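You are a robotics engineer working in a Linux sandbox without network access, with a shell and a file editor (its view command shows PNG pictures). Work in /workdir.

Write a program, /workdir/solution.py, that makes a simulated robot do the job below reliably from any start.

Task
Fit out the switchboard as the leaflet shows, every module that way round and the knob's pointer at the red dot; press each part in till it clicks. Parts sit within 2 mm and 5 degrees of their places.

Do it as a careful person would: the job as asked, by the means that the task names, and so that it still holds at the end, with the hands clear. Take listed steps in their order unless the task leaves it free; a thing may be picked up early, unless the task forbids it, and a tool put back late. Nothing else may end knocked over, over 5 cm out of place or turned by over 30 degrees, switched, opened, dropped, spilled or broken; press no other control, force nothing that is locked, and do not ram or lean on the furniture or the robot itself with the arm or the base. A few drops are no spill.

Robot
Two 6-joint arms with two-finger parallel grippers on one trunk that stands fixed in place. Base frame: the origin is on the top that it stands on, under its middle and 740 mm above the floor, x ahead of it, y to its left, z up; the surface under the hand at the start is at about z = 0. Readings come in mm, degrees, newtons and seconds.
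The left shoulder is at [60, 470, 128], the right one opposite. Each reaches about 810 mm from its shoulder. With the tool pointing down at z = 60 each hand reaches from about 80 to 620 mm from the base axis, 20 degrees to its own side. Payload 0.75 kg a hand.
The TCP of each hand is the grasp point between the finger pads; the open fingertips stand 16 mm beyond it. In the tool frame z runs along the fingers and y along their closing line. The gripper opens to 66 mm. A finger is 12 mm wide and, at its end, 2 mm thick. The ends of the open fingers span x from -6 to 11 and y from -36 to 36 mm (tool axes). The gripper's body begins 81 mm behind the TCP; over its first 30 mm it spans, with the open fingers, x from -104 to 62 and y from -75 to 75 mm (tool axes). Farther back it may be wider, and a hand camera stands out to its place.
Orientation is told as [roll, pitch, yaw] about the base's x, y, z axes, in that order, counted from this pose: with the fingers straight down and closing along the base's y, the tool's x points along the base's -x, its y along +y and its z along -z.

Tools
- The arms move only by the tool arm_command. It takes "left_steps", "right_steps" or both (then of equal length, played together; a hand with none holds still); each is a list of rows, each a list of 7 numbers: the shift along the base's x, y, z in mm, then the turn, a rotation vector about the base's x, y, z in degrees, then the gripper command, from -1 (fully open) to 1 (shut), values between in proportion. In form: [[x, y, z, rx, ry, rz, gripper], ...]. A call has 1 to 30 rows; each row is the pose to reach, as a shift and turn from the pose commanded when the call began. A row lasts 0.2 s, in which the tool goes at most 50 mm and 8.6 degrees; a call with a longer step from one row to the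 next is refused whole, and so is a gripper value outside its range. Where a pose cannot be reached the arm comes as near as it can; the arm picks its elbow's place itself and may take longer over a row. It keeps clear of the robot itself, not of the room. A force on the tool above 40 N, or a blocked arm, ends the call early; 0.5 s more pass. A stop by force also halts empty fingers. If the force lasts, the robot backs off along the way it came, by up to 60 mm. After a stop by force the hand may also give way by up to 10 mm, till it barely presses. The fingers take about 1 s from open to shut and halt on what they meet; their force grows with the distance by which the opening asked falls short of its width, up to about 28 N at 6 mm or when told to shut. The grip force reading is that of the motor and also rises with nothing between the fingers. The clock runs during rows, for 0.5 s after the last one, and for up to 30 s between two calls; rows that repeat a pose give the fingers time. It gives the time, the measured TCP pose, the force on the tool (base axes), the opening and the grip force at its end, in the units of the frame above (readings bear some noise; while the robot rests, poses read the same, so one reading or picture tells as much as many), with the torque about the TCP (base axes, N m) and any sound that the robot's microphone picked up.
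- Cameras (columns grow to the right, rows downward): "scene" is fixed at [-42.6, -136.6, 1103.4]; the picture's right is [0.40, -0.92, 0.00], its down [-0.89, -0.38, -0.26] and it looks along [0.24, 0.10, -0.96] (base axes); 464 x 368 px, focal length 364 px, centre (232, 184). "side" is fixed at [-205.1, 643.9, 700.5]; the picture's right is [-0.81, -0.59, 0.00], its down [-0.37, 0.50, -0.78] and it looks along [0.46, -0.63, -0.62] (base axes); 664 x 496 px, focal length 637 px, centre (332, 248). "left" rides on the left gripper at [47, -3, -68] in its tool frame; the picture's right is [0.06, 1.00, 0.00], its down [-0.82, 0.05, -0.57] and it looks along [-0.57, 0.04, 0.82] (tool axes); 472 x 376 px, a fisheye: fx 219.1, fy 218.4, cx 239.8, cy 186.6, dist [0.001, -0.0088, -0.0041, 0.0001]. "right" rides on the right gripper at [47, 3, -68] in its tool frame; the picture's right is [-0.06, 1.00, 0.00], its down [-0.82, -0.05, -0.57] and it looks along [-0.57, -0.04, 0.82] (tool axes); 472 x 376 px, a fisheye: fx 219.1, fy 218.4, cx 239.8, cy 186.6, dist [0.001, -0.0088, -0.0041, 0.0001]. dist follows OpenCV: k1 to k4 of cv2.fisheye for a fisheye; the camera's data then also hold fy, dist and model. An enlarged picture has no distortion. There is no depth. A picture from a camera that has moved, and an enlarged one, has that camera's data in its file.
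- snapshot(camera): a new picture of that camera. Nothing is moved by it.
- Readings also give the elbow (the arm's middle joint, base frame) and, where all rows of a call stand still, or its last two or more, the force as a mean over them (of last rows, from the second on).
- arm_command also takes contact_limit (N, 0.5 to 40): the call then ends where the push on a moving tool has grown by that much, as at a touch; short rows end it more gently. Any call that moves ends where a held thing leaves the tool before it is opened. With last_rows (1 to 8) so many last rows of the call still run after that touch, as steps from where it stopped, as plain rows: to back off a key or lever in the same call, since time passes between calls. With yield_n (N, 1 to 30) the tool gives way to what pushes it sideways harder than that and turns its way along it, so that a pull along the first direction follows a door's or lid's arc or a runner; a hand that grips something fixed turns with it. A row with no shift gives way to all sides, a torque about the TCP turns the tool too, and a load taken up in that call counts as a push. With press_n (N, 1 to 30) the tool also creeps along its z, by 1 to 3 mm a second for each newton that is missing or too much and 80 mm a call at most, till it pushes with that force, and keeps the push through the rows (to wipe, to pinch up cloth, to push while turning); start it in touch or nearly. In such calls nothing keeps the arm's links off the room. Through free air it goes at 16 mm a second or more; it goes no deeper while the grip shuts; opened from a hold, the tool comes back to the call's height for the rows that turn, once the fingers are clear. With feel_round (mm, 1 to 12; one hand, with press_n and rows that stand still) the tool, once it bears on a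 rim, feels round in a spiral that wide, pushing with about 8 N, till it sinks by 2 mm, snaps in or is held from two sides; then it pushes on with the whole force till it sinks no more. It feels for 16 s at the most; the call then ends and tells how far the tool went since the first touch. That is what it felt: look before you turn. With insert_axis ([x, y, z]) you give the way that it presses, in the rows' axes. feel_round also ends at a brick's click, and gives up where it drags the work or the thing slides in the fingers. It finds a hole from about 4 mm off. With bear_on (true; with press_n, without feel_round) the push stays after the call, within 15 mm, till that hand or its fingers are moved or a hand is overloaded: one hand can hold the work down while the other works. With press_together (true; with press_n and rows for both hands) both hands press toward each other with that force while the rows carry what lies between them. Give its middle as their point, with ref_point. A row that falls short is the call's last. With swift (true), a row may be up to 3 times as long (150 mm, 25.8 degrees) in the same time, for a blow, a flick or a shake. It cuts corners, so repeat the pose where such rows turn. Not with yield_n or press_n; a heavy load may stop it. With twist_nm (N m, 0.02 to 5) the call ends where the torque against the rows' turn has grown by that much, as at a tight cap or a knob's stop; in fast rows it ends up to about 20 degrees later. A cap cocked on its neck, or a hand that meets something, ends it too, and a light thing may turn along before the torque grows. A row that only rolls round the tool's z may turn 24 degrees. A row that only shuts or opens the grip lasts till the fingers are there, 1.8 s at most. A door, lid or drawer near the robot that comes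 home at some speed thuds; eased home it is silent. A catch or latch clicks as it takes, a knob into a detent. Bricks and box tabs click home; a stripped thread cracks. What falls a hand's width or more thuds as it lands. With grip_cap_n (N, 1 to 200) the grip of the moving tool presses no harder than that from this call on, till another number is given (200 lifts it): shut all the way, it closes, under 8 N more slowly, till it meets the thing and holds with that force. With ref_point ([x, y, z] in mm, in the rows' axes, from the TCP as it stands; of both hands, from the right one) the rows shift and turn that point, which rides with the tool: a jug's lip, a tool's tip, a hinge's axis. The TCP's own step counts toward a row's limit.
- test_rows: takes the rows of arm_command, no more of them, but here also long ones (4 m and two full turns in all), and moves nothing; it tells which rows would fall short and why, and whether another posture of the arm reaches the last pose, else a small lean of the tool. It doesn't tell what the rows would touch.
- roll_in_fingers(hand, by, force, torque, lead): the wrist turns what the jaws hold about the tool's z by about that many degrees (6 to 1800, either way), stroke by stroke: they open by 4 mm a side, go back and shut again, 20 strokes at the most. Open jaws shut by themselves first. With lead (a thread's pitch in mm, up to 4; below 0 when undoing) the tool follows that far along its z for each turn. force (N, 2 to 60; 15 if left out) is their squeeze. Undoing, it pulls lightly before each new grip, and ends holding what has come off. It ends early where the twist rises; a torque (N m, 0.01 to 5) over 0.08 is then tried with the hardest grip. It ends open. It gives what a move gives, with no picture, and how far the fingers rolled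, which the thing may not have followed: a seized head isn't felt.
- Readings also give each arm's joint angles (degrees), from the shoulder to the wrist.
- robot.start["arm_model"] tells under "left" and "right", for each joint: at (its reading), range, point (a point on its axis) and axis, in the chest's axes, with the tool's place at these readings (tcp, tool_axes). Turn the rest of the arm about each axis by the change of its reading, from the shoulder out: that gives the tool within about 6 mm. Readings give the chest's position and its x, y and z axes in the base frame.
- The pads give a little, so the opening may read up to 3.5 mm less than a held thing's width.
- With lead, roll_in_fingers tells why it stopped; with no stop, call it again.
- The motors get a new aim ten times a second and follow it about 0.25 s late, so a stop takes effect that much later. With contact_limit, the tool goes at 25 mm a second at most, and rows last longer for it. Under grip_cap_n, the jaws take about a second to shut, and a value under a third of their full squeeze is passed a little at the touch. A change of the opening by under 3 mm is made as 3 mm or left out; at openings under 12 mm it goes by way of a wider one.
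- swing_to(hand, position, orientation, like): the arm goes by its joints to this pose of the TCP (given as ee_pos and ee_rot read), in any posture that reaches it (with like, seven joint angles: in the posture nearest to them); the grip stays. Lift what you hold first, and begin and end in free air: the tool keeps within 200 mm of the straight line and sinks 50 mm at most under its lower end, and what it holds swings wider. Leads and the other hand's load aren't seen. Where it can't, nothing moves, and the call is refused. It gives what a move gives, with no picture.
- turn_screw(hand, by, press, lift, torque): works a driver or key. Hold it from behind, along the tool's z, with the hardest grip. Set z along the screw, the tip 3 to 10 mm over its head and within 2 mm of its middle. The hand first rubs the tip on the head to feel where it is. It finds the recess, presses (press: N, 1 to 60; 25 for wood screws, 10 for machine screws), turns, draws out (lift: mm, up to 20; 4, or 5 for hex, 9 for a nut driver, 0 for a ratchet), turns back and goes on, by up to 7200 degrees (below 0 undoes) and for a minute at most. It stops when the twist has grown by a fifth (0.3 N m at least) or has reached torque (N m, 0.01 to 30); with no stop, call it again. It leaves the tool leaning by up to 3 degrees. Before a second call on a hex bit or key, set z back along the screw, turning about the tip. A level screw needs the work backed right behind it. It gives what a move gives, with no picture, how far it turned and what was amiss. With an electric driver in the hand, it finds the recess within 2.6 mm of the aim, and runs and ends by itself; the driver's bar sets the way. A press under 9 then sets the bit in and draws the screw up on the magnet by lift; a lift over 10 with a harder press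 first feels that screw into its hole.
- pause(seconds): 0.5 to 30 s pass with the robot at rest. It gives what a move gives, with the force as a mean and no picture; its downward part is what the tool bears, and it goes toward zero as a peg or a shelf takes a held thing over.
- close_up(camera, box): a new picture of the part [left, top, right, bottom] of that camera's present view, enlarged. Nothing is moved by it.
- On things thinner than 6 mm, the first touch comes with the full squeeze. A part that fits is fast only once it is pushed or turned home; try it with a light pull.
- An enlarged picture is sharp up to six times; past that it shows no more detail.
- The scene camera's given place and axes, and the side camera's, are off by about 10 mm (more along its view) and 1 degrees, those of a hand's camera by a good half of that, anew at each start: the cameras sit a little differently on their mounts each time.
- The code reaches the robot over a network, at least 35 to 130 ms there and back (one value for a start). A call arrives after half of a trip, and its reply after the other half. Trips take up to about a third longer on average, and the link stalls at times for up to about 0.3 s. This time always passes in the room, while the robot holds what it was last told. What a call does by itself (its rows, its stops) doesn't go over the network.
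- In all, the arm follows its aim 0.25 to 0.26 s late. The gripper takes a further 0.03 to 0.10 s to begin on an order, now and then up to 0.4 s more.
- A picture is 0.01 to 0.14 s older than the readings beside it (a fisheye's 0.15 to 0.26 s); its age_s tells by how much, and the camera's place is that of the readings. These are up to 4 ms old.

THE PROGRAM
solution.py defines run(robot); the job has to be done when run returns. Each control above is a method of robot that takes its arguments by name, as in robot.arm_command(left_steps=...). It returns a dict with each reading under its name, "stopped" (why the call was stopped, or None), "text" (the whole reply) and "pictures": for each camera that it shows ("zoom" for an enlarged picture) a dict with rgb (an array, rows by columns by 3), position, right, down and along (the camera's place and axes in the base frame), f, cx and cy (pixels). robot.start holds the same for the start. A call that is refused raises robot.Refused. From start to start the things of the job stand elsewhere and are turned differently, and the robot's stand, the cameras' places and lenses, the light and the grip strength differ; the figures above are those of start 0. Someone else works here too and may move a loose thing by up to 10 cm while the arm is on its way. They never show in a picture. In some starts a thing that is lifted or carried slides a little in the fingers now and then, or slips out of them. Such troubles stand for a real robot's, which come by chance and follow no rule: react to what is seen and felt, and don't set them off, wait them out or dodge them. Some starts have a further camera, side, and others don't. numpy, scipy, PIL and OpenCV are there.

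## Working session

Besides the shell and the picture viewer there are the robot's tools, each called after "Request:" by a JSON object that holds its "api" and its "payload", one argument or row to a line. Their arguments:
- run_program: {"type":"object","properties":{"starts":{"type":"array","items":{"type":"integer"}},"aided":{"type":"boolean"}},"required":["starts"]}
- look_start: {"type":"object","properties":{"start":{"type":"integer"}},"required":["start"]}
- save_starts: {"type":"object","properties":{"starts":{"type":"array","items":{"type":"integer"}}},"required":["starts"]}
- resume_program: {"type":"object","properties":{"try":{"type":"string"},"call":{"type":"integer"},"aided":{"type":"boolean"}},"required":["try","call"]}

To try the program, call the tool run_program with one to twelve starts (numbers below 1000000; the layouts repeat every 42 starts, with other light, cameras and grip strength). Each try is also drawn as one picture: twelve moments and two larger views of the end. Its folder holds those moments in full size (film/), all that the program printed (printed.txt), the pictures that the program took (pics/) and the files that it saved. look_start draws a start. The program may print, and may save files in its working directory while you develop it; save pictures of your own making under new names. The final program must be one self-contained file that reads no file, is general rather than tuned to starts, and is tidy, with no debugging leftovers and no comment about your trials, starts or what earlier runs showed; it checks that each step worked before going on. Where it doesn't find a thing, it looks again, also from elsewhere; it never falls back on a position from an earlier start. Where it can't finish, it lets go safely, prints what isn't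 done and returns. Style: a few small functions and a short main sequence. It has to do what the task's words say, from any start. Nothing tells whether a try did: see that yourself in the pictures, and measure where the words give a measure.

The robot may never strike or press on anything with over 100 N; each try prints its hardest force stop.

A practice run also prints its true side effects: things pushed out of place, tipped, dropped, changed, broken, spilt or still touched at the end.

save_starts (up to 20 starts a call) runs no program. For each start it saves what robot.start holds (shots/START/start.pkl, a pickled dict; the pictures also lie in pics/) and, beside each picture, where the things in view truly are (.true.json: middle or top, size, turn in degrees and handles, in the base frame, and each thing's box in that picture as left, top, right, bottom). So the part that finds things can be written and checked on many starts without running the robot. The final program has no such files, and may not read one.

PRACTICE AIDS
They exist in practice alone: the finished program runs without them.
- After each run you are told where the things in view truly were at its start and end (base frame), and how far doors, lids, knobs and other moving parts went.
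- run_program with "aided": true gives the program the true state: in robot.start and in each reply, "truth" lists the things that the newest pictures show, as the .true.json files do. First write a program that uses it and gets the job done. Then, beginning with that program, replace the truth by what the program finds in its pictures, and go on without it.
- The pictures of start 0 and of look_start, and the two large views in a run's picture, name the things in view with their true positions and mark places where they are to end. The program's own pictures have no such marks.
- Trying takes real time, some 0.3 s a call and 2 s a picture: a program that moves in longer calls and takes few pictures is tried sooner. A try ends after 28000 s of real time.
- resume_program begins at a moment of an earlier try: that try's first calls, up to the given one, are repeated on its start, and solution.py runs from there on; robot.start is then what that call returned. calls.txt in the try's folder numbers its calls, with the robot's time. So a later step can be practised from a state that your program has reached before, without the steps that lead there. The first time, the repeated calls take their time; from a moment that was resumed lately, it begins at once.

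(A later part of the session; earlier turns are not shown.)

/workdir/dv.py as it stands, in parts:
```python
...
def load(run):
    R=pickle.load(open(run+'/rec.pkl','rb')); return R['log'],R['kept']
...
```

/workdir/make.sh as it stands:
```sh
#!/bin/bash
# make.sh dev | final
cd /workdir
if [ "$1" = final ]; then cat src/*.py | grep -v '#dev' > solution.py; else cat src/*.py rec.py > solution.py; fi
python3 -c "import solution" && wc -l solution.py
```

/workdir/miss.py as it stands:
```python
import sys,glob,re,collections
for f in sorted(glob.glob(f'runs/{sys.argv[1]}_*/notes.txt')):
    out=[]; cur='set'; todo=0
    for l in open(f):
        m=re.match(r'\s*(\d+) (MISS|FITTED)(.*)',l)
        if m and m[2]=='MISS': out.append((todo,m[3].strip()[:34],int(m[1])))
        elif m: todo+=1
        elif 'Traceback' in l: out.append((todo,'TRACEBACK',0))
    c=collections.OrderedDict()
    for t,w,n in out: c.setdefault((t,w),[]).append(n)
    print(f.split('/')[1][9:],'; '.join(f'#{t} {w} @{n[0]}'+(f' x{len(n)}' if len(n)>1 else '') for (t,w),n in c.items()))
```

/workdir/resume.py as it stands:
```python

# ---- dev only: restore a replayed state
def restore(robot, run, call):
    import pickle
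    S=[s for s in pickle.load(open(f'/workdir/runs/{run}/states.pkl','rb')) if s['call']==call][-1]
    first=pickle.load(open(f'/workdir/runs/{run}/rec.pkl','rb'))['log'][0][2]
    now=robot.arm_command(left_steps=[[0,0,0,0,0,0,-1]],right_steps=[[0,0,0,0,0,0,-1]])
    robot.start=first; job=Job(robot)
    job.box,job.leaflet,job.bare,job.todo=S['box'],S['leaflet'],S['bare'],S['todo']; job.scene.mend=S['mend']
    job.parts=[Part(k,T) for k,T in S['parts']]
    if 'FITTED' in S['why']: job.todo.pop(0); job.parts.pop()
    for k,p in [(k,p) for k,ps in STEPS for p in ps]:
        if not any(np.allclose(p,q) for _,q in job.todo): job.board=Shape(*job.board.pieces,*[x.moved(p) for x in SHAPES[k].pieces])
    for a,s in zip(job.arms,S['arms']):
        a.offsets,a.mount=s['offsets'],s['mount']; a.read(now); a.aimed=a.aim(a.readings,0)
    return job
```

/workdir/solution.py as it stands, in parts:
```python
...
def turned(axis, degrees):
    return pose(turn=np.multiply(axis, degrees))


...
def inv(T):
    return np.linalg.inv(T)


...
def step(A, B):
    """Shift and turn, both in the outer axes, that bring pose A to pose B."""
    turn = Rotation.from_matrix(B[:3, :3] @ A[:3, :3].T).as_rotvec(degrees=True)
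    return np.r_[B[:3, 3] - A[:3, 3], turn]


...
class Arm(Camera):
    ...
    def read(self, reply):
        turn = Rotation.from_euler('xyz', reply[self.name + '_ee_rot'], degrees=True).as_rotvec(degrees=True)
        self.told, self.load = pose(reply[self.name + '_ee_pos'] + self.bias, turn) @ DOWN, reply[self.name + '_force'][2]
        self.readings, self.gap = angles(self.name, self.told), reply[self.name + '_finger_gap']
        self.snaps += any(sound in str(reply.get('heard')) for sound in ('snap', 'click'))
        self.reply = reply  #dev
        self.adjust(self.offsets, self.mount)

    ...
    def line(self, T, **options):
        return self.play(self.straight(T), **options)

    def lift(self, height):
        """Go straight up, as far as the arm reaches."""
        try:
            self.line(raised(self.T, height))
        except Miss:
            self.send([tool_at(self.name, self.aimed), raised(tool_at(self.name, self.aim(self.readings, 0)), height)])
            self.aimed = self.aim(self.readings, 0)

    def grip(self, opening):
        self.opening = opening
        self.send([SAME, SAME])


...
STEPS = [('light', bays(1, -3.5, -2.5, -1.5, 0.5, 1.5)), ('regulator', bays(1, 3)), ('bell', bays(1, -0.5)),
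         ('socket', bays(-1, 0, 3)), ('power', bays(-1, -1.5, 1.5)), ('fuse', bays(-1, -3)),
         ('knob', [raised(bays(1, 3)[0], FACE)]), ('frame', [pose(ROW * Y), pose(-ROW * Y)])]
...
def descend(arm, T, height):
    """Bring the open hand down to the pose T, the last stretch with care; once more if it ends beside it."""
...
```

Request:
{"api": "run_program", "payload": {
  "starts": [67,68,69,70,71,72,73,74,75,76,77,78],
  "aided": true
}}

```text
start 67: the program ran to its end; ended at 1208 s after 940 calls; force stops 0; side effects: none; picture: runs/023_start67/film.png
truly, at the start (base frame, mm): switch box middle [311.0, 16.0, 20.0], turned 90.0 degrees; light switch module middle [233.0, -198.0, 10.0], turned -162.0 degrees; light switch module middle [344.0, 220.0, 10.0], turned 18.0 degrees; light switch module middle [37.0, 198.0, 10.0], turned 61.0 degrees; bell push module middle [358.0, -305.0, 10.0], turned 7.0 degrees; light switch module middle [157.0, 228.0, 15.0], turned -80.0 degrees; light switch module middle [154.0, -200.0, 10.0], turned 165.0 degrees; fan regulator module middle [348.0, 315.0, 20.0], turned 60.0 degrees; fuse module middle [165.0, -56.0, 15.0], turned -27.0 degrees; power switch module middle [227.0, 228.0, 10.0], turned -144.0 degrees; socket module middle [364.0, -195.0, 15.0], turned 129.0 degrees; power switch module middle [79.0, -274.0, 10.0], turned 92.0 degrees; socket module middle [141.0, 122.0, 15.0], turned -105.0 degrees; regulator knob middle [199.0, -287.0, 9.0], turned 120.0 degrees; cover frame middle [503.0, 358.0, 8.0], turned -97.0 degrees; cover frame middle [476.0, -219.0, 9.0], turned -81.0 degrees
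truly, at the end (base frame, mm): switch box middle [311.0, 16.0, 20.0], turned 90.0 degrees; light switch module middle [280.0, -41.0, 35.0], turned 90.0 degrees; light switch module middle [279.0, 27.0, 35.0], turned 91.0 degrees; light switch module middle [280.0, -18.0, 35.0], turned 90.0 degrees; bell push module middle [279.0, 4.0, 35.0], turned 90.0 degrees; light switch module middle [279.0, 49.0, 36.0], turned 91.0 degrees; light switch module middle [280.0, -63.0, 35.0], turned 90.0 degrees; fan regulator module middle [279.0, 83.0, 40.0], turned 91.0 degrees; fuse module middle [366.0, -51.0, 35.0], turned 90.0 degrees; power switch module middle [365.0, 50.0, 35.0], turned 90.0 degrees; socket module middle [365.0, 16.0, 35.0], turned 90.0 degrees; power switch module middle [366.0, -18.0, 35.0], turned 90.0 degrees; socket module middle [365.0, 84.0, 35.0], turned 90.0 degrees; regulator knob middle [279.0, 83.0, 58.0], turned 90.0 degrees; cover frame middle [279.0, 15.0, 44.0], turned -90.0 degrees; cover frame middle [365.0, 16.0, 44.0], turned -89.0 degrees
real 1726 cpu 136 fitted 15 misses 0

start 68: the program ran to its end; ended at 1230 s after 941 calls; force stops 0; side effects: none; picture: runs/023_start68/film.png
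truly, at the start (base frame, mm): switch box middle [226.0, 34.0, 20.0], turned -91.0 degrees; light switch module middle [218.0, -225.0, 10.0], turned -164.0 degrees; light switch module middle [207.0, 211.0, 10.0], turned -81.0 degrees; light switch module middle [17.0, 247.0, 10.0], turned 151.0 degrees; bell push module middle [224.0, -305.0, 10.0], turned 4.0 degrees; light switch module middle [85.0, 282.0, 10.0], turned -26.0 degrees; light switch module middle [144.0, -282.0, 10.0], turned 11.0 degrees; fan regulator module middle [250.0, 274.0, 20.0], turned 180.0 degrees; fuse module middle [116.0, -138.0, 15.0], turned -113.0 degrees; power switch module middle [173.0, 311.0, 10.0], turned -32.0 degrees; socket module middle [194.0, -151.0, 15.0], turned 132.0 degrees; power switch module middle [-22.0, -245.0, 10.0], turned -78.0 degrees; socket module middle [80.0, 104.0, 15.0], turned -74.0 degrees; regulator knob middle [337.0, -371.0, 9.0], turned 26.0 degrees; cover frame middle [390.0, 367.0, 8.0], turned -80.0 degrees; cover frame middle [358.0, -231.0, 12.0], turned -99.0 degrees
truly, at the end (base frame, mm): switch box middle [226.0, 34.0, 20.0], turned -91.0 degrees; light switch module middle [258.0, 22.0, 35.0], turned -90.0 degrees; light switch module middle [258.0, 67.0, 35.0], turned -91.0 degrees; light switch module middle [259.0, 90.0, 35.0], turned -91.0 degrees; bell push module middle [258.0, 45.0, 36.0], turned -91.0 degrees; light switch module middle [259.0, 112.0, 35.0], turned -91.0 degrees; light switch module middle [257.0, 0.0, 35.0], turned -91.0 degrees; fan regulator module middle [257.0, -34.0, 40.0], turned -91.0 degrees; fuse module middle [173.0, 102.0, 35.0], turned -91.0 degrees; power switch module middle [173.0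, 68.0, 35.0], turned -91.0 degrees; socket module middle [171.0, -33.0, 35.0], turned -91.0 degrees; power switch module middle [171.0, 1.0, 35.0], turned -91.0 degrees; socket module middle [172.0, 35.0, 35.0], turned -91.0 degrees; regulator knob middle [257.0, -34.0, 58.0], turned -91.0 degrees; cover frame middle [172.0, 35.0, 44.0], turned -91.0 degrees; cover frame middle [258.0, 34.0, 44.0], turned -91.0 degrees
real 1759 cpu 186 fitted 15 misses 1

start 69: the program ran to its end; ended at 1149 s after 869 calls; force stops 0; side effects: none; picture: runs/023_start69/film.png
truly, at the start (base frame, mm): switch box middle [232.0, 9.0, 20.0], turned 96.0 degrees; light switch module middle [302.0, -156.0, 10.0], turned 76.0 degrees; light switch module middle [258.0, 260.0, 10.0], turned -6.0 degrees; light switch module middle [96.0, 255.0, 10.0], turned 74.0 degrees; bell push module middle [280.0, -231.0, 15.0], turned -86.0 degrees; light switch module middle [168.0, 260.0, 10.0], turned -62.0 degrees; light switch module middle [130.0, -186.0, 10.0], turned 69.0 degrees; fan regulator module middle [302.0, 331.0, 20.0], turned 4.0 degrees; fuse module middle [24.0, -134.0, 15.0], turned -68.0 degrees; power switch module middle [214.0, 414.0, 10.0], turned -4.0 degrees; socket module middle [389.0, -121.0, 15.0], turned 73.0 degrees; power switch module middle [65.0, -297.0, 10.0], turned -47.0 degrees; socket module middle [172.0, 188.0, 15.0], turned -96.0 degrees; regulator knob middle [260.0, -322.0, 9.0], turned -43.0 degrees; cover frame middle [462.0, 294.0, 8.0], turned -109.0 degrees; cover frame middle [391.0, -269.0, 12.0], turned -88.0 degrees
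truly, at the end (base frame, mm): switch box middle [232.0, 9.0, 20.0], turned 96.0 degrees; light switch module middle [206.0, -51.0, 35.0], turned 96.0 degrees; light switch module middle [199.0, 17.0, 35.0], turned 96.0 degrees; light switch module middle [204.0, -28.0, 35.0], turned 96.0 degrees; bell push module middle [201.0, -6.0, 35.0], turned 95.0 degrees; light switch module middle [197.0, 39.0, 35.0], turned 96.0 degrees; light switch module middle [208.0, -73.0, 35.0], turned 96.0 degrees; fan regulator module middle [194.0, 73.0, 40.0], turned 96.0 degrees; fuse module middle [293.0, -53.0, 35.0], turned 96.0 degrees; power switch module middle [283.0, 48.0, 35.0], turned 95.0 degrees; socket module middle [286.0, 14.0, 35.0], turned 96.0 degrees; power switch module middle [290.0, -20.0, 35.0], turned 96.0 degrees; socket module middle [279.0, 81.0, 35.0], turned 96.0 degrees; regulator knob middle [194.0, 73.0, 58.0], turned 96.0 degrees; cover frame middle [286.0, 14.0, 44.0], turned -84.0 degrees; cover frame middle [200.0, 5.0, 44.0], turned -84.0 degrees
real 1611 cpu 133 fitted 15 misses 0

start 70: the program ran to its end; ended at 1143 s after 916 calls; force stops 0; side effects: none; picture: runs/023_start70/film.png
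truly, at the start (base frame, mm): switch box middle [308.0, 61.0, 20.0], turned -88.0 degrees; light switch module middle [238.0, -157.0, 10.0], turned 177.0 degrees; light switch module middle [334.0, 232.0, 10.0], turned -144.0 degrees; light switch module middle [231.0, 435.0, 10.0], turned -21.0 degrees; bell push module middle [326.0, -186.0, 10.0], turned 35.0 degrees; light switch module middle [20.0, 129.0, 10.0], turned -75.0 degrees; light switch module middle [231.0, -248.0, 10.0], turned -145.0 degrees; fan regulator module middle [232.0, 238.0, 20.0], turned -58.0 degrees; fuse module middle [93.0, -147.0, 15.0], turned -98.0 degrees; power switch module middle [228.0, 347.0, 10.0], turned 47.0 degrees; socket module middle [467.0, -74.0, 15.0], turned -132.0 degrees; power switch module middle [65.0, -225.0, 10.0], turned 4.0 degrees; socket module middle [109.0, 127.0, 15.0], turned -15.0 degrees; regulator knob middle [315.0, -316.0, 9.0], turned -119.0 degrees; cover frame middle [435.0, 318.0, 12.0], turned -94.0 degrees; cover frame middle [445.0, -237.0, 12.0], turned -94.0 degrees
truly, at the end (base frame, mm): switch box middle [308.0, 62.0, 20.0], turned -88.0 degrees; light switch module middle [340.0, 52.0, 35.0], turned -88.0 degrees; light switch module middle [338.0, 119.0, 35.0], turned -88.0 degrees; light switch module middle [337.0, 142.0, 35.0], turned -87.0 degrees; bell push module middle [340.0, 75.0, 35.0], turned -88.0 degrees; light switch module middle [339.0, 97.0, 35.0], turned -88.0 degrees; light switch module middle [341.0, 30.0, 35.0], turned -88.0 degrees; fan regulator module middle [342.0, -4.0, 40.0], turned -88.0 degrees; fuse module middle [252.0, 128.0, 35.0], turned -88.0 degrees; power switch module middle [253.0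, 94.0, 35.0], turned -88.0 degrees; socket module middle [256.0, -7.0, 35.0], turned -88.0 degrees; power switch module middle [255.0, 27.0, 35.0], turned -88.0 degrees; socket module middle [254.0, 60.0, 35.0], turned -88.0 degrees; regulator knob middle [342.0, -4.0, 58.0], turned -86.0 degrees; cover frame middle [340.0, 63.0, 44.0], turned -88.0 degrees; cover frame middle [254.0, 60.0, 44.0], turned -88.0 degrees
real 1639 cpu 121 fitted 15 misses 0

start 71: the program ran to its end; ended at 1179 s after 956 calls; force stops 0; side effects: none; picture: runs/023_start71/film.png
truly, at the start (base frame, mm): switch box middle [272.0, -34.0, 20.0], turned -81.0 degrees; light switch module middle [176.0, -231.0, 15.0], turned -114.0 degrees; light switch module middle [387.0, 144.0, 10.0], turned 145.0 degrees; light switch module middle [201.0, 280.0, 10.0], turned 165.0 degrees; bell push module middle [345.0, -345.0, 10.0], turned 25.0 degrees; light switch module middle [99.0, 23.0, 10.0], turned -74.0 degrees; light switch module middle [293.0, -256.0, 10.0], turned -101.0 degrees; fan regulator module middle [307.0, 241.0, 20.0], turned -101.0 degrees; fuse module middle [112.0, -223.0, 15.0], turned -88.0 degrees; power switch module middle [429.0, 240.0, 10.0], turned 72.0 degrees; socket module middle [433.0, -167.0, 15.0], turned 99.0 degrees; power switch module middle [13.0, -241.0, 10.0], turned 57.0 degrees; socket module middle [302.0, 169.0, 15.0], turned -94.0 degrees; regulator knob middle [333.0, -418.0, 9.0], turned 177.0 degrees; cover frame middle [518.0, 240.0, 4.0], turned -98.0 degrees; cover frame middle [440.0, -340.0, 12.0], turned -90.0 degrees
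truly, at the end (base frame, mm): switch box middle [272.0, -34.0, 20.0], turned -81.0 degrees; light switch module middle [305.0, -40.0, 35.0], turned -81.0 degrees; light switch module middle [294.0, 26.0, 35.0], turned -81.0 degrees; light switch module middle [291.0, 49.0, 35.0], turned -80.0 degrees; bell push module middle [302.0, -18.0, 35.0], turned -80.0 degrees; light switch module middle [298.0, 4.0, 35.0], turned -80.0 degrees; light switch module middle [309.0, -62.0, 35.0], turned -81.0 degrees; fan regulator module middle [314.0, -96.0, 40.0], turned -81.0 degrees; fuse module middle [207.0, 23.0, 35.0], turned -81.0 degrees; power switch module middle [213.0, -10.0, 35.0], turned -80.0 degrees; socket module middle [229.0, -110.0, 35.0], turned -81.0 degrees; power switch module middle [224.0, -76.0, 35.0], turned -81.0 degrees; socket module middle [218.0, -43.0, 35.0], turned -81.0 degrees; regulator knob middle [314.0, -96.0, 58.0], turned -80.0 degrees; cover frame middle [303.0, -29.0, 44.0], turned -81.0 degrees; cover frame middle [218.0, -43.0, 44.0], turned -81.0 degrees
real 1689 cpu 158 fitted 15 misses 1

start 72: the program ran to its end; ended at 1091 s after 844 calls; force stops 0; side effects: none; picture: runs/023_start72/film.png
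truly, at the start (base frame, mm): switch box middle [258.0, -64.0, 20.0], turned 179.0 degrees; light switch module middle [265.0, -266.0, 10.0], turned 3.0 degrees; light switch module middle [218.0, 151.0, 15.0], turned -111.0 degrees; light switch module middle [136.0, 291.0, 10.0], turned -4.0 degrees; bell push module middle [328.0, -311.0, 10.0], turned 163.0 degrees; light switch module middle [51.0, 186.0, 10.0], turned -1.0 degrees; light switch module middle [207.0, -308.0, 15.0], turned -78.0 degrees; fan regulator module middle [311.0, 374.0, 20.0], turned -49.0 degrees; fuse module middle [198.0, -246.0, 15.0], turned -19.0 degrees; power switch module middle [292.0, 124.0, 15.0], turned -127.0 degrees; socket module middle [349.0, -226.0, 15.0], turned -92.0 degrees; power switch module middle [68.0, -306.0, 10.0], turned -129.0 degrees; socket module middle [129.0, 107.0, 15.0], turned -126.0 degrees; regulator knob middle [345.0, -400.0, 9.0], turned -69.0 degrees; cover frame middle [427.0, 227.0, 12.0], turned -92.0 degrees; cover frame middle [436.0, -317.0, 12.0], turned -89.0 degrees
truly, at the end (base frame, mm): switch box middle [258.0, -64.0, 20.0], turned 179.0 degrees; light switch module middle [314.0, -97.0, 35.0], turned 179.0 degrees; light switch module middle [291.0, -97.0, 35.0], turned 179.0 degrees; light switch module middle [224.0, -95.0, 35.0], turned 179.0 degrees; bell push module middle [269.0, -96.0, 35.0], turned 179.0 degrees; light switch module middle [246.0, -96.0, 35.0], turned 179.0 degrees; light switch module middle [336.0, -97.0, 35.0], turned 179.0 degrees; fan regulator module middle [190.0, -95.0, 40.0], turned 179.0 degrees; fuse module middle [327.0, -11.0, 35.0], turned 179.0 degrees; power switch module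 middle [225.0, -9.0, 35.0], turned 179.0 degrees; socket module middle [259.0, -10.0, 35.0], turned 179.0 degrees; power switch module middle [293.0, -11.0, 35.0], turned 179.0 degrees; socket module middle [192.0, -9.0, 35.0], turned 179.0 degrees; regulator knob middle [190.0, -95.0, 58.0], turned 179.0 degrees; cover frame middle [259.0, -10.0, 44.0], turned -1.0 degrees; cover frame middle [257.0, -96.0, 44.0], turned -1.0 degrees
real 1479 cpu 106 fitted 15 misses 0

start 73: the program ran to its end; ended at 1165 s after 889 calls; force stops 0; side effects: none; picture: runs/023_start73/film.png
truly, at the start (base frame, mm): switch box middle [373.0, -65.0, 20.0], turned 87.0 degrees; light switch module middle [257.0, -239.0, 15.0], turned -92.0 degrees; light switch module middle [345.0, 147.0, 10.0], turned 8.0 degrees; light switch module middle [50.0, 76.0, 10.0], turned -100.0 degrees; bell push module middle [329.0, -346.0, 10.0], turned 91.0 degrees; light switch module middle [136.0, 45.0, 10.0], turned -135.0 degrees; light switch module middle [264.0, -353.0, 10.0], turned -16.0 degrees; fan regulator module middle [269.0, 225.0, 20.0], turned 163.0 degrees; fuse module middle [125.0, -226.0, 15.0], turned 149.0 degrees; power switch module middle [366.0, 302.0, 10.0], turned -173.0 degrees; socket module middle [332.0, -235.0, 15.0], turned -9.0 degrees; power switch module middle [199.0, -301.0, 10.0], turned -154.0 degrees; socket module middle [254.0, 143.0, 15.0], turned -77.0 degrees; regulator knob middle [209.0, -469.0, 9.0], turned 12.0 degrees; cover frame middle [458.0, 260.0, 12.0], turned -98.0 degrees; cover frame middle [434.0, -360.0, 12.0], turned -76.0 degrees
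truly, at the end (base frame, mm): switch box middle [373.0, -65.0, 20.0], turned 87.0 degrees; light switch module middle [338.0, -119.0, 35.0], turned 87.0 degrees; light switch module middle [343.0, -29.0, 35.0], turned 87.0 degrees; light switch module middle [342.0, -52.0, 35.0], turned 87.0 degrees; bell push module middle [341.0, -74.0, 35.0], turned 87.0 degrees; light switch module middle [340.0, -96.0, 35.0], turned 87.0 degrees; light switch module middle [337.0, -141.0, 35.0], turned 87.0 degrees; fan regulator module middle [345.0, 5.0, 40.0], turned 87.0 degrees; fuse module middle [423.0, -135.0, 35.0], turned 87.0 degrees; power switch module middle [429.0, -34.0, 35.0], turned 87.0 degrees; socket module middle [427.0, -67.0, 35.0], turned 87.0 degrees; power switch module middle [425.0, -101.0, 35.0], turned 87.0 degrees; socket module middle [431.0, 0.0, 35.0], turned 87.0 degrees; regulator knob middle [345.0, 5.0, 58.0], turned 87.0 degrees; cover frame middle [341.0, -63.0, 44.0], turned -93.0 degrees; cover frame middle [427.0, -67.0, 44.0], turned -93.0 degrees
real 1616 cpu 132 fitted 15 misses 0

start 74: the program ran to its end; ended at 1076 s after 851 calls; force stops 0; side effects: none; picture: runs/023_start74/film.png
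truly, at the start (base frame, mm): switch box middle [332.0, 33.0, 20.0], turned 98.0 degrees; light switch module middle [109.0, -157.0, 10.0], turned 171.0 degrees; light switch module middle [379.0, 227.0, 15.0], turned -80.0 degrees; light switch module middle [117.0, 335.0, 10.0], turned 153.0 degrees; bell push module middle [227.0, -192.0, 15.0], turned -115.0 degrees; light switch module middle [264.0, 210.0, 10.0], turned -83.0 degrees; light switch module middle [144.0, -353.0, 10.0], turned -46.0 degrees; fan regulator module middle [307.0, 334.0, 20.0], turned 110.0 degrees; fuse module middle [40.0, -114.0, 15.0], turned 94.0 degrees; power switch module middle [230.0, 364.0, 15.0], turned -89.0 degrees; socket module middle [301.0, -166.0, 15.0], turned -74.0 degrees; power switch module middle [274.0, -306.0, 10.0], turned -110.0 degrees; socket module middle [193.0, 229.0, 15.0], turned 1.0 degrees; regulator knob middle [319.0, -406.0, 9.0], turned 167.0 degrees; cover frame middle [430.0, 365.0, 9.0], turned -85.0 degrees; cover frame middle [396.0, -220.0, 12.0], turned -88.0 degrees
truly, at the end (base frame, mm): switch box middle [332.0, 33.0, 20.0], turned 98.0 degrees; light switch module middle [308.0, -28.0, 35.0], turned 98.0 degrees; light switch module middle [299.0, 39.0, 35.0], turned 98.0 degrees; light switch module middle [296.0, 62.0, 35.0], turned 98.0 degrees; bell push module middle [302.0, 17.0, 35.0], turned 98.0 degrees; light switch module middle [305.0, -5.0, 35.0], turned 98.0 degrees; light switch module middle [312.0, -50.0, 35.0], turned 98.0 degrees; fan regulator module middle [291.0, 95.0, 40.0], turned 98.0 degrees; fuse module middle [395.0, -27.0, 35.0], turned 98.0 degrees; power switch module middle [381.0, 74.0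, 35.0], turned 98.0 degrees; socket module middle [385.0, 40.0, 35.0], turned 98.0 degrees; power switch module middle [390.0, 7.0, 35.0], turned 98.0 degrees; socket module middle [376.0, 107.0, 35.0], turned 98.0 degrees; regulator knob middle [291.0, 95.0, 58.0], turned 101.0 degrees; cover frame middle [385.0, 40.0, 44.0], turned -82.0 degrees; cover frame middle [300.0, 28.0, 44.0], turned -82.0 degrees
real 1508 cpu 117 fitted 15 misses 0

start 75: the program ran to its end; ended at 1213 s after 948 calls; force stops 0; side effects: none; picture: runs/023_start75/film.png
truly, at the start (base frame, mm): switch box middle [331.0, -50.0, 20.0], turned -90.0 degrees; light switch module middle [196.0, -202.0, 10.0], turned -168.0 degrees; light switch module middle [285.0, 111.0, 10.0], turned 99.0 degrees; light switch module middle [167.0, 304.0, 10.0], turned 139.0 degrees; bell push module middle [375.0, -399.0, 10.0], turned -167.0 degrees; light switch module middle [10.0, 172.0, 10.0], turned -42.0 degrees; light switch module middle [129.0, -220.0, 10.0], turned 43.0 degrees; fan regulator module middle [345.0, 184.0, 20.0], turned 116.0 degrees; fuse module middle [78.0, -143.0, 15.0], turned 150.0 degrees; power switch module middle [257.0, 310.0, 10.0], turned 91.0 degrees; socket module middle [339.0, -241.0, 15.0], turned -94.0 degrees; power switch module middle [235.0, -380.0, 10.0], turned -60.0 degrees; socket module middle [204.0, 161.0, 15.0], turned -93.0 degrees; regulator knob middle [278.0, -444.0, 9.0], turned -47.0 degrees; cover frame middle [461.0, 254.0, 8.0], turned -86.0 degrees; cover frame middle [470.0, -320.0, 10.0], turned -85.0 degrees
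truly, at the end (base frame, mm): switch box middle [331.0, -50.0, 20.0], turned -90.0 degrees; light switch module middle [363.0, -61.0, 35.0], turned -90.0 degrees; light switch module middle [363.0, -16.0, 35.0], turned -90.0 degrees; light switch module middle [363.0, 29.0, 35.0], turned -90.0 degrees; bell push module middle [363.0, -39.0, 35.0], turned -90.0 degrees; light switch module middle [363.0, 6.0, 35.0], turned -90.0 degrees; light switch module middle [363.0, -84.0, 35.0], turned -90.0 degrees; fan regulator module middle [363.0, -118.0, 40.0], turned -90.0 degrees; fuse module middle [277.0, 17.0, 35.0], turned -90.0 degrees; power switch module middle [277.0, -16.0, 35.0], turned -90.0 degrees; socket module middle [277.0, -118.0, 35.0], turned -90.0 degrees; power switch module middle [277.0, -84.0, 35.0], turned -90.0 degrees; socket module middle [277.0, -50.0, 35.0], turned -90.0 degrees; regulator knob middle [363.0, -118.0, 58.0], turned -93.0 degrees; cover frame middle [363.0, -50.0, 44.0], turned -90.0 degrees; cover frame middle [277.0, -50.0, 44.0], turned -90.0 degrees
real 1612 cpu 120 fitted 15 misses 1

start 76: the program ran to its end; ended at 1218 s after 916 calls; force stops 0; side effects: none; picture: runs/023_start76/film.png
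truly, at the start (base frame, mm): switch box middle [272.0, -26.0, 20.0], turned -170.0 degrees; light switch module middle [234.0, -183.0, 15.0], turned -130.0 degrees; light switch module middle [321.0, 176.0, 10.0], turned 16.0 degrees; light switch module middle [78.0, 281.0, 10.0], turned -60.0 degrees; bell push module middle [338.0, -291.0, 10.0], turned 22.0 degrees; light switch module middle [123.0, 189.0, 10.0], turned 105.0 degrees; light switch module middle [268.0, -300.0, 10.0], turned -135.0 degrees; fan regulator module middle [320.0, 279.0, 20.0], turned -98.0 degrees; fuse module middle [134.0, -213.0, 15.0], turned -83.0 degrees; power switch module middle [180.0, 268.0, 10.0], turned 94.0 degrees; socket module middle [348.0, -202.0, 15.0], turned -126.0 degrees; power switch module middle [147.0, -316.0, 10.0], turned 80.0 degrees; socket module middle [213.0, 148.0, 15.0], turned -122.0 degrees; regulator knob middle [249.0, -405.0, 9.0], turned -172.0 degrees; cover frame middle [432.0, 236.0, 12.0], turned -99.0 degrees; cover frame middle [436.0, -358.0, 12.0], turned -94.0 degrees
truly, at the end (base frame, mm): switch box middle [273.0, -26.0, 20.0], turned -171.0 degrees; light switch module middle [267.0, -59.0, 35.0], turned -171.0 degrees; light switch module middle [311.0, -52.0, 35.0], turned -171.0 degrees; light switch module middle [356.0, -44.0, 35.0], turned -170.0 degrees; bell push module middle [289.0, -56.0, 35.0], turned -171.0 degrees; light switch module middle [333.0, -48.0, 35.0], turned -171.0 degrees; light switch module middle [245.0, -63.0, 35.0], turned -170.0 degrees; fan regulator module middle [211.0, -69.0, 40.0], turned -170.0 degrees; fuse module middle [330.0, 38.0, 35.0], turned -171.0 degrees; power switch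 module middle [297.0, 33.0, 35.0], turned -170.0 degrees; socket module middle [197.0, 16.0, 35.0], turned -171.0 degrees; power switch module middle [230.0, 22.0, 35.0], turned -171.0 degrees; socket module middle [264.0, 27.0, 35.0], turned -171.0 degrees; regulator knob middle [211.0, -69.0, 58.0], turned -170.0 degrees; cover frame middle [264.0, 27.0, 44.0], turned -170.0 degrees; cover frame middle [278.0, -57.0, 44.0], turned -170.0 degrees
real 1726 cpu 167 fitted 15 misses 1

start 77: the program ran to its end; ended at 1245 s after 926 calls; force stops 0; side effects: none; picture: runs/023_start77/film.png
truly, at the start (base frame, mm): switch box middle [366.0, -33.0, 20.0], turned -175.0 degrees; light switch module middle [262.0, -213.0, 15.0], turned -116.0 degrees; light switch module middle [345.0, 123.0, 10.0], turned -131.0 degrees; light switch module middle [156.0, 303.0, 10.0], turned 151.0 degrees; bell push module middle [314.0, -290.0, 10.0], turned 90.0 degrees; light switch module middle [16.0, 121.0, 10.0], turned -81.0 degrees; light switch module middle [297.0, -335.0, 15.0], turned -108.0 degrees; fan regulator module middle [252.0, 188.0, 20.0], turned -103.0 degrees; fuse module middle [197.0, -187.0, 15.0], turned 85.0 degrees; power switch module middle [338.0, 202.0, 10.0], turned -2.0 degrees; socket module middle [360.0, -210.0, 15.0], turned 15.0 degrees; power switch module middle [231.0, -364.0, 10.0], turned 86.0 degrees; socket module middle [158.0, 41.0, 15.0], turned -68.0 degrees; regulator knob middle [372.0, -352.0, 9.0], turned -164.0 degrees; cover frame middle [437.0, 236.0, 12.0], turned -86.0 degrees; cover frame middle [442.0, -321.0, 12.0], turned -88.0 degrees
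truly, at the end (base frame, mm): switch box middle [366.0, -33.0, 20.0], turned -175.0 degrees; light switch module middle [358.0, -66.0, 35.0], turned -175.0 degrees; light switch module middle [403.0, -62.0, 35.0], turned -175.0 degrees; light switch module middle [448.0, -58.0, 35.0], turned -175.0 degrees; bell push module middle [380.0, -64.0, 35.0], turned -175.0 degrees; light switch module middle [425.0, -60.0, 35.0], turned -175.0 degrees; light switch module middle [336.0, -68.0, 35.0], turned -175.0 degrees; fan regulator module middle [302.0, -71.0, 40.0], turned -175.0 degrees; fuse module middle [429.0, 27.0, 35.0], turned -175.0 degrees; power switch module middle [395.0, 24.0, 35.0], turned -175.0 degrees; socket module middle [294.0, 15.0, 35.0], turned -175.0 degrees; power switch module middle [328.0, 18.0, 35.0], turned -175.0 degrees; socket module middle [362.0, 21.0, 35.0], turned -175.0 degrees; regulator knob middle [302.0, -71.0, 58.0], turned -175.0 degrees; cover frame middle [362.0, 21.0, 44.0], turned 5.0 degrees; cover frame middle [369.0, -65.0, 44.0], turned -175.0 degrees
real 1692 cpu 160 fitted 15 misses 1

start 78: the program ran to its end; ended at 1101 s after 877 calls; force stops 0; side effects: none; picture: runs/023_start78/film.png
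truly, at the start (base frame, mm): switch box middle [361.0, -10.0, 20.0], turned -88.0 degrees; light switch module middle [173.0, -185.0, 10.0], turned -119.0 degrees; light switch module middle [394.0, 151.0, 15.0], turned -90.0 degrees; light switch module middle [89.0, 243.0, 10.0], turned 96.0 degrees; bell push module middle [376.0, -272.0, 10.0], turned 115.0 degrees; light switch module middle [164.0, 135.0, 10.0], turned -156.0 degrees; light switch module middle [304.0, -250.0, 10.0], turned 2.0 degrees; fan regulator module middle [246.0, 180.0, 20.0], turned -180.0 degrees; fuse module middle [67.0, -152.0, 15.0], turned 65.0 degrees; power switch module middle [187.0, 328.0, 10.0], turned 141.0 degrees; socket module middle [401.0, -190.0, 15.0], turned 22.0 degrees; power switch module middle [269.0, -389.0, 10.0], turned -158.0 degrees; socket module middle [178.0, 56.0, 15.0], turned 36.0 degrees; regulator knob middle [458.0, -305.0, 9.0], turned 65.0 degrees; cover frame middle [345.0, 290.0, 4.0], turned -99.0 degrees; cover frame middle [537.0, -340.0, 4.0], turned -82.0 degrees
truly, at the end (base frame, mm): switch box middle [361.0, -9.0, 20.0], turned -88.0 degrees; light switch module middle [393.0, -20.0, 35.0], turned -88.0 degrees; light switch module middle [391.0, 25.0, 35.0], turned -88.0 degrees; light switch module middle [391.0, 70.0, 35.0], turned -88.0 degrees; bell push module middle [392.0, 3.0, 35.0], turned -88.0 degrees; light switch module middle [391.0, 48.0, 35.0], turned -88.0 degrees; light switch module middle [394.0, -42.0, 35.0], turned -88.0 degrees; fan regulator module middle [395.0, -76.0, 40.0], turned -88.0 degrees; fuse module middle [305.0, 57.0, 35.0], turned -88.0 degrees; power switch module middle [306.0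, 23.0, 35.0], turned -88.0 degrees; socket module middle [309.0, -78.0, 35.0], turned -88.0 degrees; power switch module middle [308.0, -45.0, 35.0], turned -88.0 degrees; socket module middle [307.0, -11.0, 35.0], turned -88.0 degrees; regulator knob middle [395.0, -76.0, 58.0], turned -88.0 degrees; cover frame middle [393.0, -8.0, 44.0], turned -88.0 degrees; cover frame middle [307.0, -11.0, 44.0], turned -89.0 degrees
real 1526 cpu 111 fitted 15 misses 2
```

```bash
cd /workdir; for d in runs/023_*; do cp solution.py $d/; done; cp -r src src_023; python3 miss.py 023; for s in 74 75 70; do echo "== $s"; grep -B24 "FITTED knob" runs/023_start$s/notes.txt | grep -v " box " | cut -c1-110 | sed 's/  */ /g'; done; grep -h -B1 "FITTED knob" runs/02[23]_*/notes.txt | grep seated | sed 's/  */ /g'
```

```text
67 
68 #7 it is not where it was @561
69 
70 
71 #2 it is not where it was @208
72 
73 
74 
75 #9 the hand does not get down to it @668
76 #9 it is not where it was @619
77 #1 it is not where it was @137
78 #1 it is not where it was @134; #6 the hand met something on the way  @444
== 74
 731 FITTED fuse 1 932.60
 731 route knob right cost 1.60 2.80 lean 14.00 direct
 735 inspect knob 0.97 [-1.9 3.59 -0.66 -0.48 -0. -0.28]
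 735 route knob right cost 0.60 2.80 lean 14.00 direct
 739 down [ 0.41 -0.97 0.01 -0.22 0.15 0.14]
 740 gap 25.20 26
 745 hold 0.86 [ 0.39 0.78 -0.44 0.17 0.2 0.49]
 745 off [-0.63 1.81 60.87 -0.73 -0.34 -1.01] 2.17
 748 hold 0.82 [-0.17 -0.5 0.42 0.03 0.21 -0.37]
 748 off [-0.4 -1.3 13.28 0.52 1.23 0.25] 1.43
 751 hold 0.85 [ 0.29 0.58 -0.32 -0.01 -0.03 -0.56]
 751 off [0.36 0.08 8.82 0.15 0.21 0.74] 0.55
 752 in [ 0.42 0.04 4.26 -0.17 -0.31 -0.22] [8.8, 20.0, -0.2] 5
 753 in [ 0.48 -0.16 0.64 -0.05 -0.49 0.25] [-4.4, -9.5, 1.8] 5
 754 press 4 [0.01 0.5 0.52 0.22] [-3.7, -10.9, 1.6] 0
 755 press 8 [-0.07 0.6 0.44 0.23] [-4.9, -12.8, 4.4] 0
 756 press 12 [ 0.11 0.5 0.21 -0.14] [-3.5, -8.1, 10.4] 0
 757 press 16 [0.02 0.8 0.14 0.13] [-4.5, -9.5, 11.7] 0
 758 press 20 [ 0.02 0.51 -1.37 0.07] [-2.0, -3.7, 13.0] 1
 764 seated 0.93 [ 0.82 -0.35 -0.5 0.6 0.6 3.37]
 764 FITTED knob 1 969.00
== 75
 830 hold 0.85 [ 0.1 -0.98 0.02 0.09 0.28 0.51]
 830 off [-1.22 -1.05 45.84 -0.02 0.14 -0.11] 1.63
 833 hold 0.85 [ 0.19 0.08 -0.08 0.08 0.16 -0.06]
 833 off [ 0.68 0.47 27.07 -0.15 0.12 -0.12] 0.86
 836 hold 0.85 [-0.04 -0.16 -0.07 0.03 0.07 -0.12]
 836 off [-0.46 -0.06 22.23 -0.08 0.21 0.03] 0.47
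 839 hold 0.85 [-0.13 0.02 0.05 0.11 0.05 0.12]
 839 off [ 0.7 -1.08 17.75 -0.13 -0.08 -0.08] 1.31
 842 hold 0.86 [ 0.09 0.4 -0.02 0.02 0.09 -0.06]
 842 off [-0.44 0.62 15.12 0.34 0.2 0.19] 0.81
 843 in [ 0.08 0.38 4.19 -0.08 -0.25 -0.16] [1.2, 1.2, 4.1] 8
 844 in [-0.34 0.54 0.68 -0.14 -0.18 0.07] [3.9, 2.3, 15.4] 8
 845 press 4 [0.49 0.11 0.79 0.07] [7.9, 7.2, 5.1] 0
 846 press 8 [ 0.38 0.12 0.7 -0.02] [4.0, 0.8, 12.8] 0
 847 press 12 [0.37 0.22 0.4 0.38] [2.3, 0.0, 17.5] 0
 848 press 16 [0.58 0.42 0.4 0.28] [-5.8, -9.1, 14.7] 0
 849 press 20 [ 0.59 -0.07 -0.69 0.28] [3.9, 0.8, 21.6] 1
 855 seated 1.00 [ 0.42 0.19 -0.59 -0.23 0.4 -2.47]
 855 FITTED knob 1 1090.70
== 70
 805 hold 0.89 [ 0.19 -0.7 -0.36 -0.07 0.26 -0.41]
 805 off [ 0.66 -0.28 47.68 0.06 0.12 0.49] 0.83
 808 hold 0.88 [ 0.04 0.23 0.12 -0.08 0.18 -0.02]
 808 off [ 0.25 -0.33 27.56 -0.07 0.04 0.24] 0.47
 811 hold 0.82 [ 0.26 0.12 0.25 -0.02 0.12 0.37]
 811 off [-0.39 -0.14 20.99 -0.21 -0.12 -0.64] 0.57
 814 hold 0.89 [-0.02 -0.09 -0.21 -0.15 0.08 -0. ]
 814 off [ 0.17 0.95 15.06 -0.16 0.08 -0.06] 0.97
 817 hold 0.89 [-0.41 -0.07 -0.19 -0.13 0.12 -0.19]
 817 off [ 0.73 -0.05 12.89 -0.29 0.02 0.13] 0.76
 818 in [-0.61 0.4 8.06 0.29 0.04 0.09] [2.7, 2.2, 3.7] 1
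 819 in [-0.97 0.59 0.64 0.23 -0.04 0.12] [4.2, 7.7, 12.2] 1
 820 press 4 [0.66 0.89 0.7 0.06] [5.1, 8.7, 3.6] 0
 821 press 8 [0.06 0.2 0.52 0.08] [3.1, 4.4, 4.8] 0
 822 press 12 [-0.13 0.21 0.34 0.03] [-5.9, -8.1, 10.7] 0
 823 press 16 [0.17 0.61 0.23 0.02] [-7.2, -9.2, 14.0] 0
 824 press 20 [ 0.36 0.6 -1.08 0.04] [2.8, 4.7, 23.6] 1
 830 seated 1.00 [-0.21 0.08 -0.32 0.04 -0.36 2.33]
 830 FITTED knob 1 1032.60
 766 seated 0.99 [ 0.35 -0.15 -0.61 0.15 0.47 -0.34]
 733 seated 1.00 [-0.47 0.41 -0.78 -0.61 -0.74 1.06]
 948 seated 0.86 [ 0.15 -0.07 -0.5 0.09 -0.13 0.45]
 874 seated 0.82 [ 0.29 -0.16 -1.4 0.35 -0.33 0.84]
 799 seated 0.96 [ 0.51 -0.51 -0.33 -0.35 -0.06 -0.28]
 869 seated 0.97 [-0.81 0.54 -0.37 0.35 0.48 -0.44]
 915 seated 1.00 [-0.43 -0.21 -0.59 -0.04 -0.21 -0.77]
 832 seated 1.00 [-0.22 0.68 -0.85 -1.23 -0.73 0.1 ]
 790 seated 0.97 [ 0.58 0.58 -0.56 -1.64 0.9 -1.59]
 783 seated 1.00 [ 0.38 0.19 -0.38 0.01 0.05 -0.6 ]
 964 seated 1.00 [-0.2 0.77 -0.7 -0.48 -0.57 1.17]
 829 seated 1.00 [ 0. -0.24 -0.1 0.16 0.09 -0.48]
 863 seated 1.00 [ 0.71 0.28 -0.72 -0.2 0.09 0.17]
 869 seated 0.96 [ 0.22 0.53 -0.22 0.4 -0.04 -0.66]
 799 seated 0.99 [ 0.83 -0.45 -0.49 0.08 0.25 0.71]
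 830 seated 1.00 [-0.21 0.08 -0.32 0.04 -0.36 2.33]
 882 seated 1.00 [-0.33 0.28 -0.57 -0.1 -0.44 0.53]
 775 seated 0.98 [ 0.53 -0.02 -0.58 -0.26 0.08 -0.58]
 794 seated 1.00 [ 0.49 0.08 -0.03 -0.07 -0.2 -0.84]
 764 seated 0.93 [ 0.82 -0.35 -0.5 0.6 0.6 3.37]
 855 seated 1.00 [ 0.42 0.19 -0.59 -0.23 0.4 -2.47]
 844 seated 0.95 [ 0.44 -0.08 -0.12 -0.11 0.08 0.05]
 844 seated 0.97 [-0.78 0.59 -1.03 -0.66 -0.5 0.62]
 802 seated 0.95 [ 0.37 0.51 -0.6 0.26 0.2 -0.21]
```

```bash
cd /workdir; export OMP_NUM_THREADS=1; time python3 replay.py 023_start74 766; cat > exp8.py <<'E'

def run(robot):
    import pickle
    job=restore(robot,'023_start74',764)
    S=[s for s in pickle.load(open('/workdir/runs/023_start74/states.pkl','rb')) if s['call']==764][-1]
    arm=job.arms[1]; hold=S['arms'][1]['hold']; place=dict(STEPS)['knob'][0]
    def tell(what):
        r=robot.snapshot(camera='right'); tr=r.get('truth') or []
        print(what,arm.gap,[(t['name'][:9],t['centre'],t['yaw']) for t in tr if 'knob' in t['name'] or 'box' in t['name'] or 'fan' in t['name']],arm.reply['right_wrist_torque'],arm.reply.get('heard'))
    tell('start')
    tool=job.box@place@inv(hold)
    arm.grip(42); descend(arm,tool,18); tell('down'); arm.grip(0); tell('gripped')
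    for a in (-3,-6,-10,-3.4):
        arm.line(job.box@place@turned(Z,a)@inv(hold)); tell(f'turn {a} {step(tool,arm.T).round(1)}')
    arm.grip(42); tell('open'); arm.lift(30); tell('up')
E
cat src/*.py resume.py exp8.py > /tmp/x.py; python3 - <<'E'
s=open('/tmp/x.py').read()
s+='''
def note(*a): pass
def keep(**k): pass
'''
open('/workdir/solution.py','w').write(s)
E
python3 -c "import solution"; sed -n 763,767p runs/023_start74/calls.txt | cut -c1-100
```

```text
023_start74 []
763 969.1 s snapshot
764 969.4 s close_up
765 969.5 s test_rows
766 973.0 s arm_command
767 973.1 s snapshot
real	1m26.855s
user	1m25.826s
sys	0m1.028s
```

Request:
{"api": "resume_program", "payload": {
  "try": "023_start74",
  "call": 764,
  "aided": true
}}

```text
start 74: the program ran to its end; ended at 990 s after 24 calls; force stops 0; side effects: none; picture: runs/024_start74/film.png
truly, at the start (base frame, mm): switch box middle [332.0, 33.0, 20.0], turned 98.0 degrees; light switch module middle [109.0, -157.0, 10.0], turned 171.0 degrees; light switch module middle [379.0, 227.0, 15.0], turned -80.0 degrees; light switch module middle [117.0, 335.0, 10.0], turned 153.0 degrees; bell push module middle [227.0, -192.0, 15.0], turned -115.0 degrees; light switch module middle [264.0, 210.0, 10.0], turned -83.0 degrees; light switch module middle [144.0, -353.0, 10.0], turned -46.0 degrees; fan regulator module middle [307.0, 334.0, 20.0], turned 110.0 degrees; fuse module middle [40.0, -114.0, 15.0], turned 94.0 degrees; power switch module middle [230.0, 364.0, 15.0], turned -89.0 degrees; socket module middle [301.0, -166.0, 15.0], turned -74.0 degrees; power switch module middle [274.0, -306.0, 10.0], turned -110.0 degrees; socket module middle [193.0, 229.0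, 15.0], turned 1.0 degrees; regulator knob middle [319.0, -406.0, 9.0], turned 167.0 degrees; cover frame middle [430.0, 365.0, 9.0], turned -85.0 degrees; cover frame middle [396.0, -220.0, 12.0], turned -88.0 degrees
truly, at the end (base frame, mm): switch box middle [332.0, 32.0, 20.0], turned 98.0 degrees; light switch module middle [308.0, -28.0, 35.0], turned 98.0 degrees; light switch module middle [298.0, 39.0, 35.0], turned 98.0 degrees; light switch module middle [295.0, 61.0, 35.0], turned 98.0 degrees; bell push module middle [302.0, 17.0, 35.0], turned 98.0 degrees; light switch module middle [305.0, -6.0, 35.0], turned 98.0 degrees; light switch module middle [312.0, -50.0, 35.0], turned 98.0 degrees; fan regulator module middle [290.0, 95.0, 40.0], turned 98.0 degrees; fuse module middle [395.0, -27.0, 35.0], turned 98.0 degrees; power switch module middle [380.0, 74.0, 35.0], turned 98.0 degrees; socket module middle [385.0, 40.0, 35.0], turned 98.0 degrees; power switch module middle [390.0, 7.0, 35.0], turned 98.0 degrees; socket module middle [375.0, 107.0, 35.0], turned 98.0 degrees; regulator knob middle [290.0, 95.0, 58.0], turned 99.0 degrees; cover frame middle [430.0, 365.0, 9.0], turned -85.0 degrees; cover frame middle [396.0, -220.0, 12.0], turned -88.0 degrees
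start 66.0 [('switch bo', [332.0, 33.0, 20.0], 98.0), ('fan regul', [291.0, 95.0, 40.0], 98.0), ('regulator', [291.0, 95.0, 58.0], 101.0)] [-0.17, 0.12, -0.01] None
down 41.8 [('switch bo', [332.0, 33.0, 20.0], 98.0), ('fan regul', [291.0, 95.0, 40.0], 98.0), ('regulator', [291.0, 95.0, 58.0], 101.0)] [-0.25, 0.18, 0.0] None
gripped 24.8 [('switch bo', [332.0, 33.0, 20.0], 98.0), ('fan regul', [291.0, 95.0, 40.0], 98.0), ('regulator', [291.0, 95.0, 58.0], 101.0)] [0.27, -0.09, -0.01] None
turn -3 [-0.7  0.  -2.9 -0.5  0.  -2.8] 24.8 [('switch bo', [332.0, 33.0, 20.0], 98.0), ('fan regul', [291.0, 95.0, 40.0], 98.0), ('regulator', [291.0, 95.0, 58.0], 99.0)] [0.35, -0.22, 0.06] None
turn -6 [-1.  -0.1 -2.8 -0.1  0.  -5.7] 24.8 [('switch bo', [332.0, 33.0, 20.0], 98.0), ('fan regul', [291.0, 95.0, 40.0], 98.0), ('regulator', [291.0, 95.0, 58.0], 96.0)] [0.18, -0.13, 0.08] None
turn -10 [ -1.6  -0.4  -2.9  -0.5   0.1 -10.1] 24.6 [('switch bo', [332.0, 32.0, 20.0], 98.0), ('fan regul', [290.0, 94.0, 40.0], 98.0), ('regulator', [290.0, 94.0, 58.0], 92.0)] [0.21, -0.19, 0.08] None
turn -3.4 [-1.1 -0.5 -2.8 -0.4  0.5 -3.4] 24.6 [('switch bo', [332.0, 32.0, 20.0], 98.0), ('fan regul', [290.0, 95.0, 40.0], 98.0), ('regulator', [290.0, 95.0, 58.0], 99.0)] [-0.36, -0.25, -0.04] None
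open 41.6 [('switch bo', [332.0, 32.0, 20.0], 98.0), ('fan regul', [290.0, 95.0, 40.0], 98.0), ('regulator', [290.0, 95.0, 58.0], 99.0)] [-0.08, 0.04, 0.04] None
up 41.6 [('switch bo', [332.0, 32.0, 20.0], 98.0), ('fan regul', [290.0, 95.0, 40.0], 98.0), ('regulator', [290.0, 95.0, 58.0], 99.0)] [0.26, -0.05, -0.01] None
```

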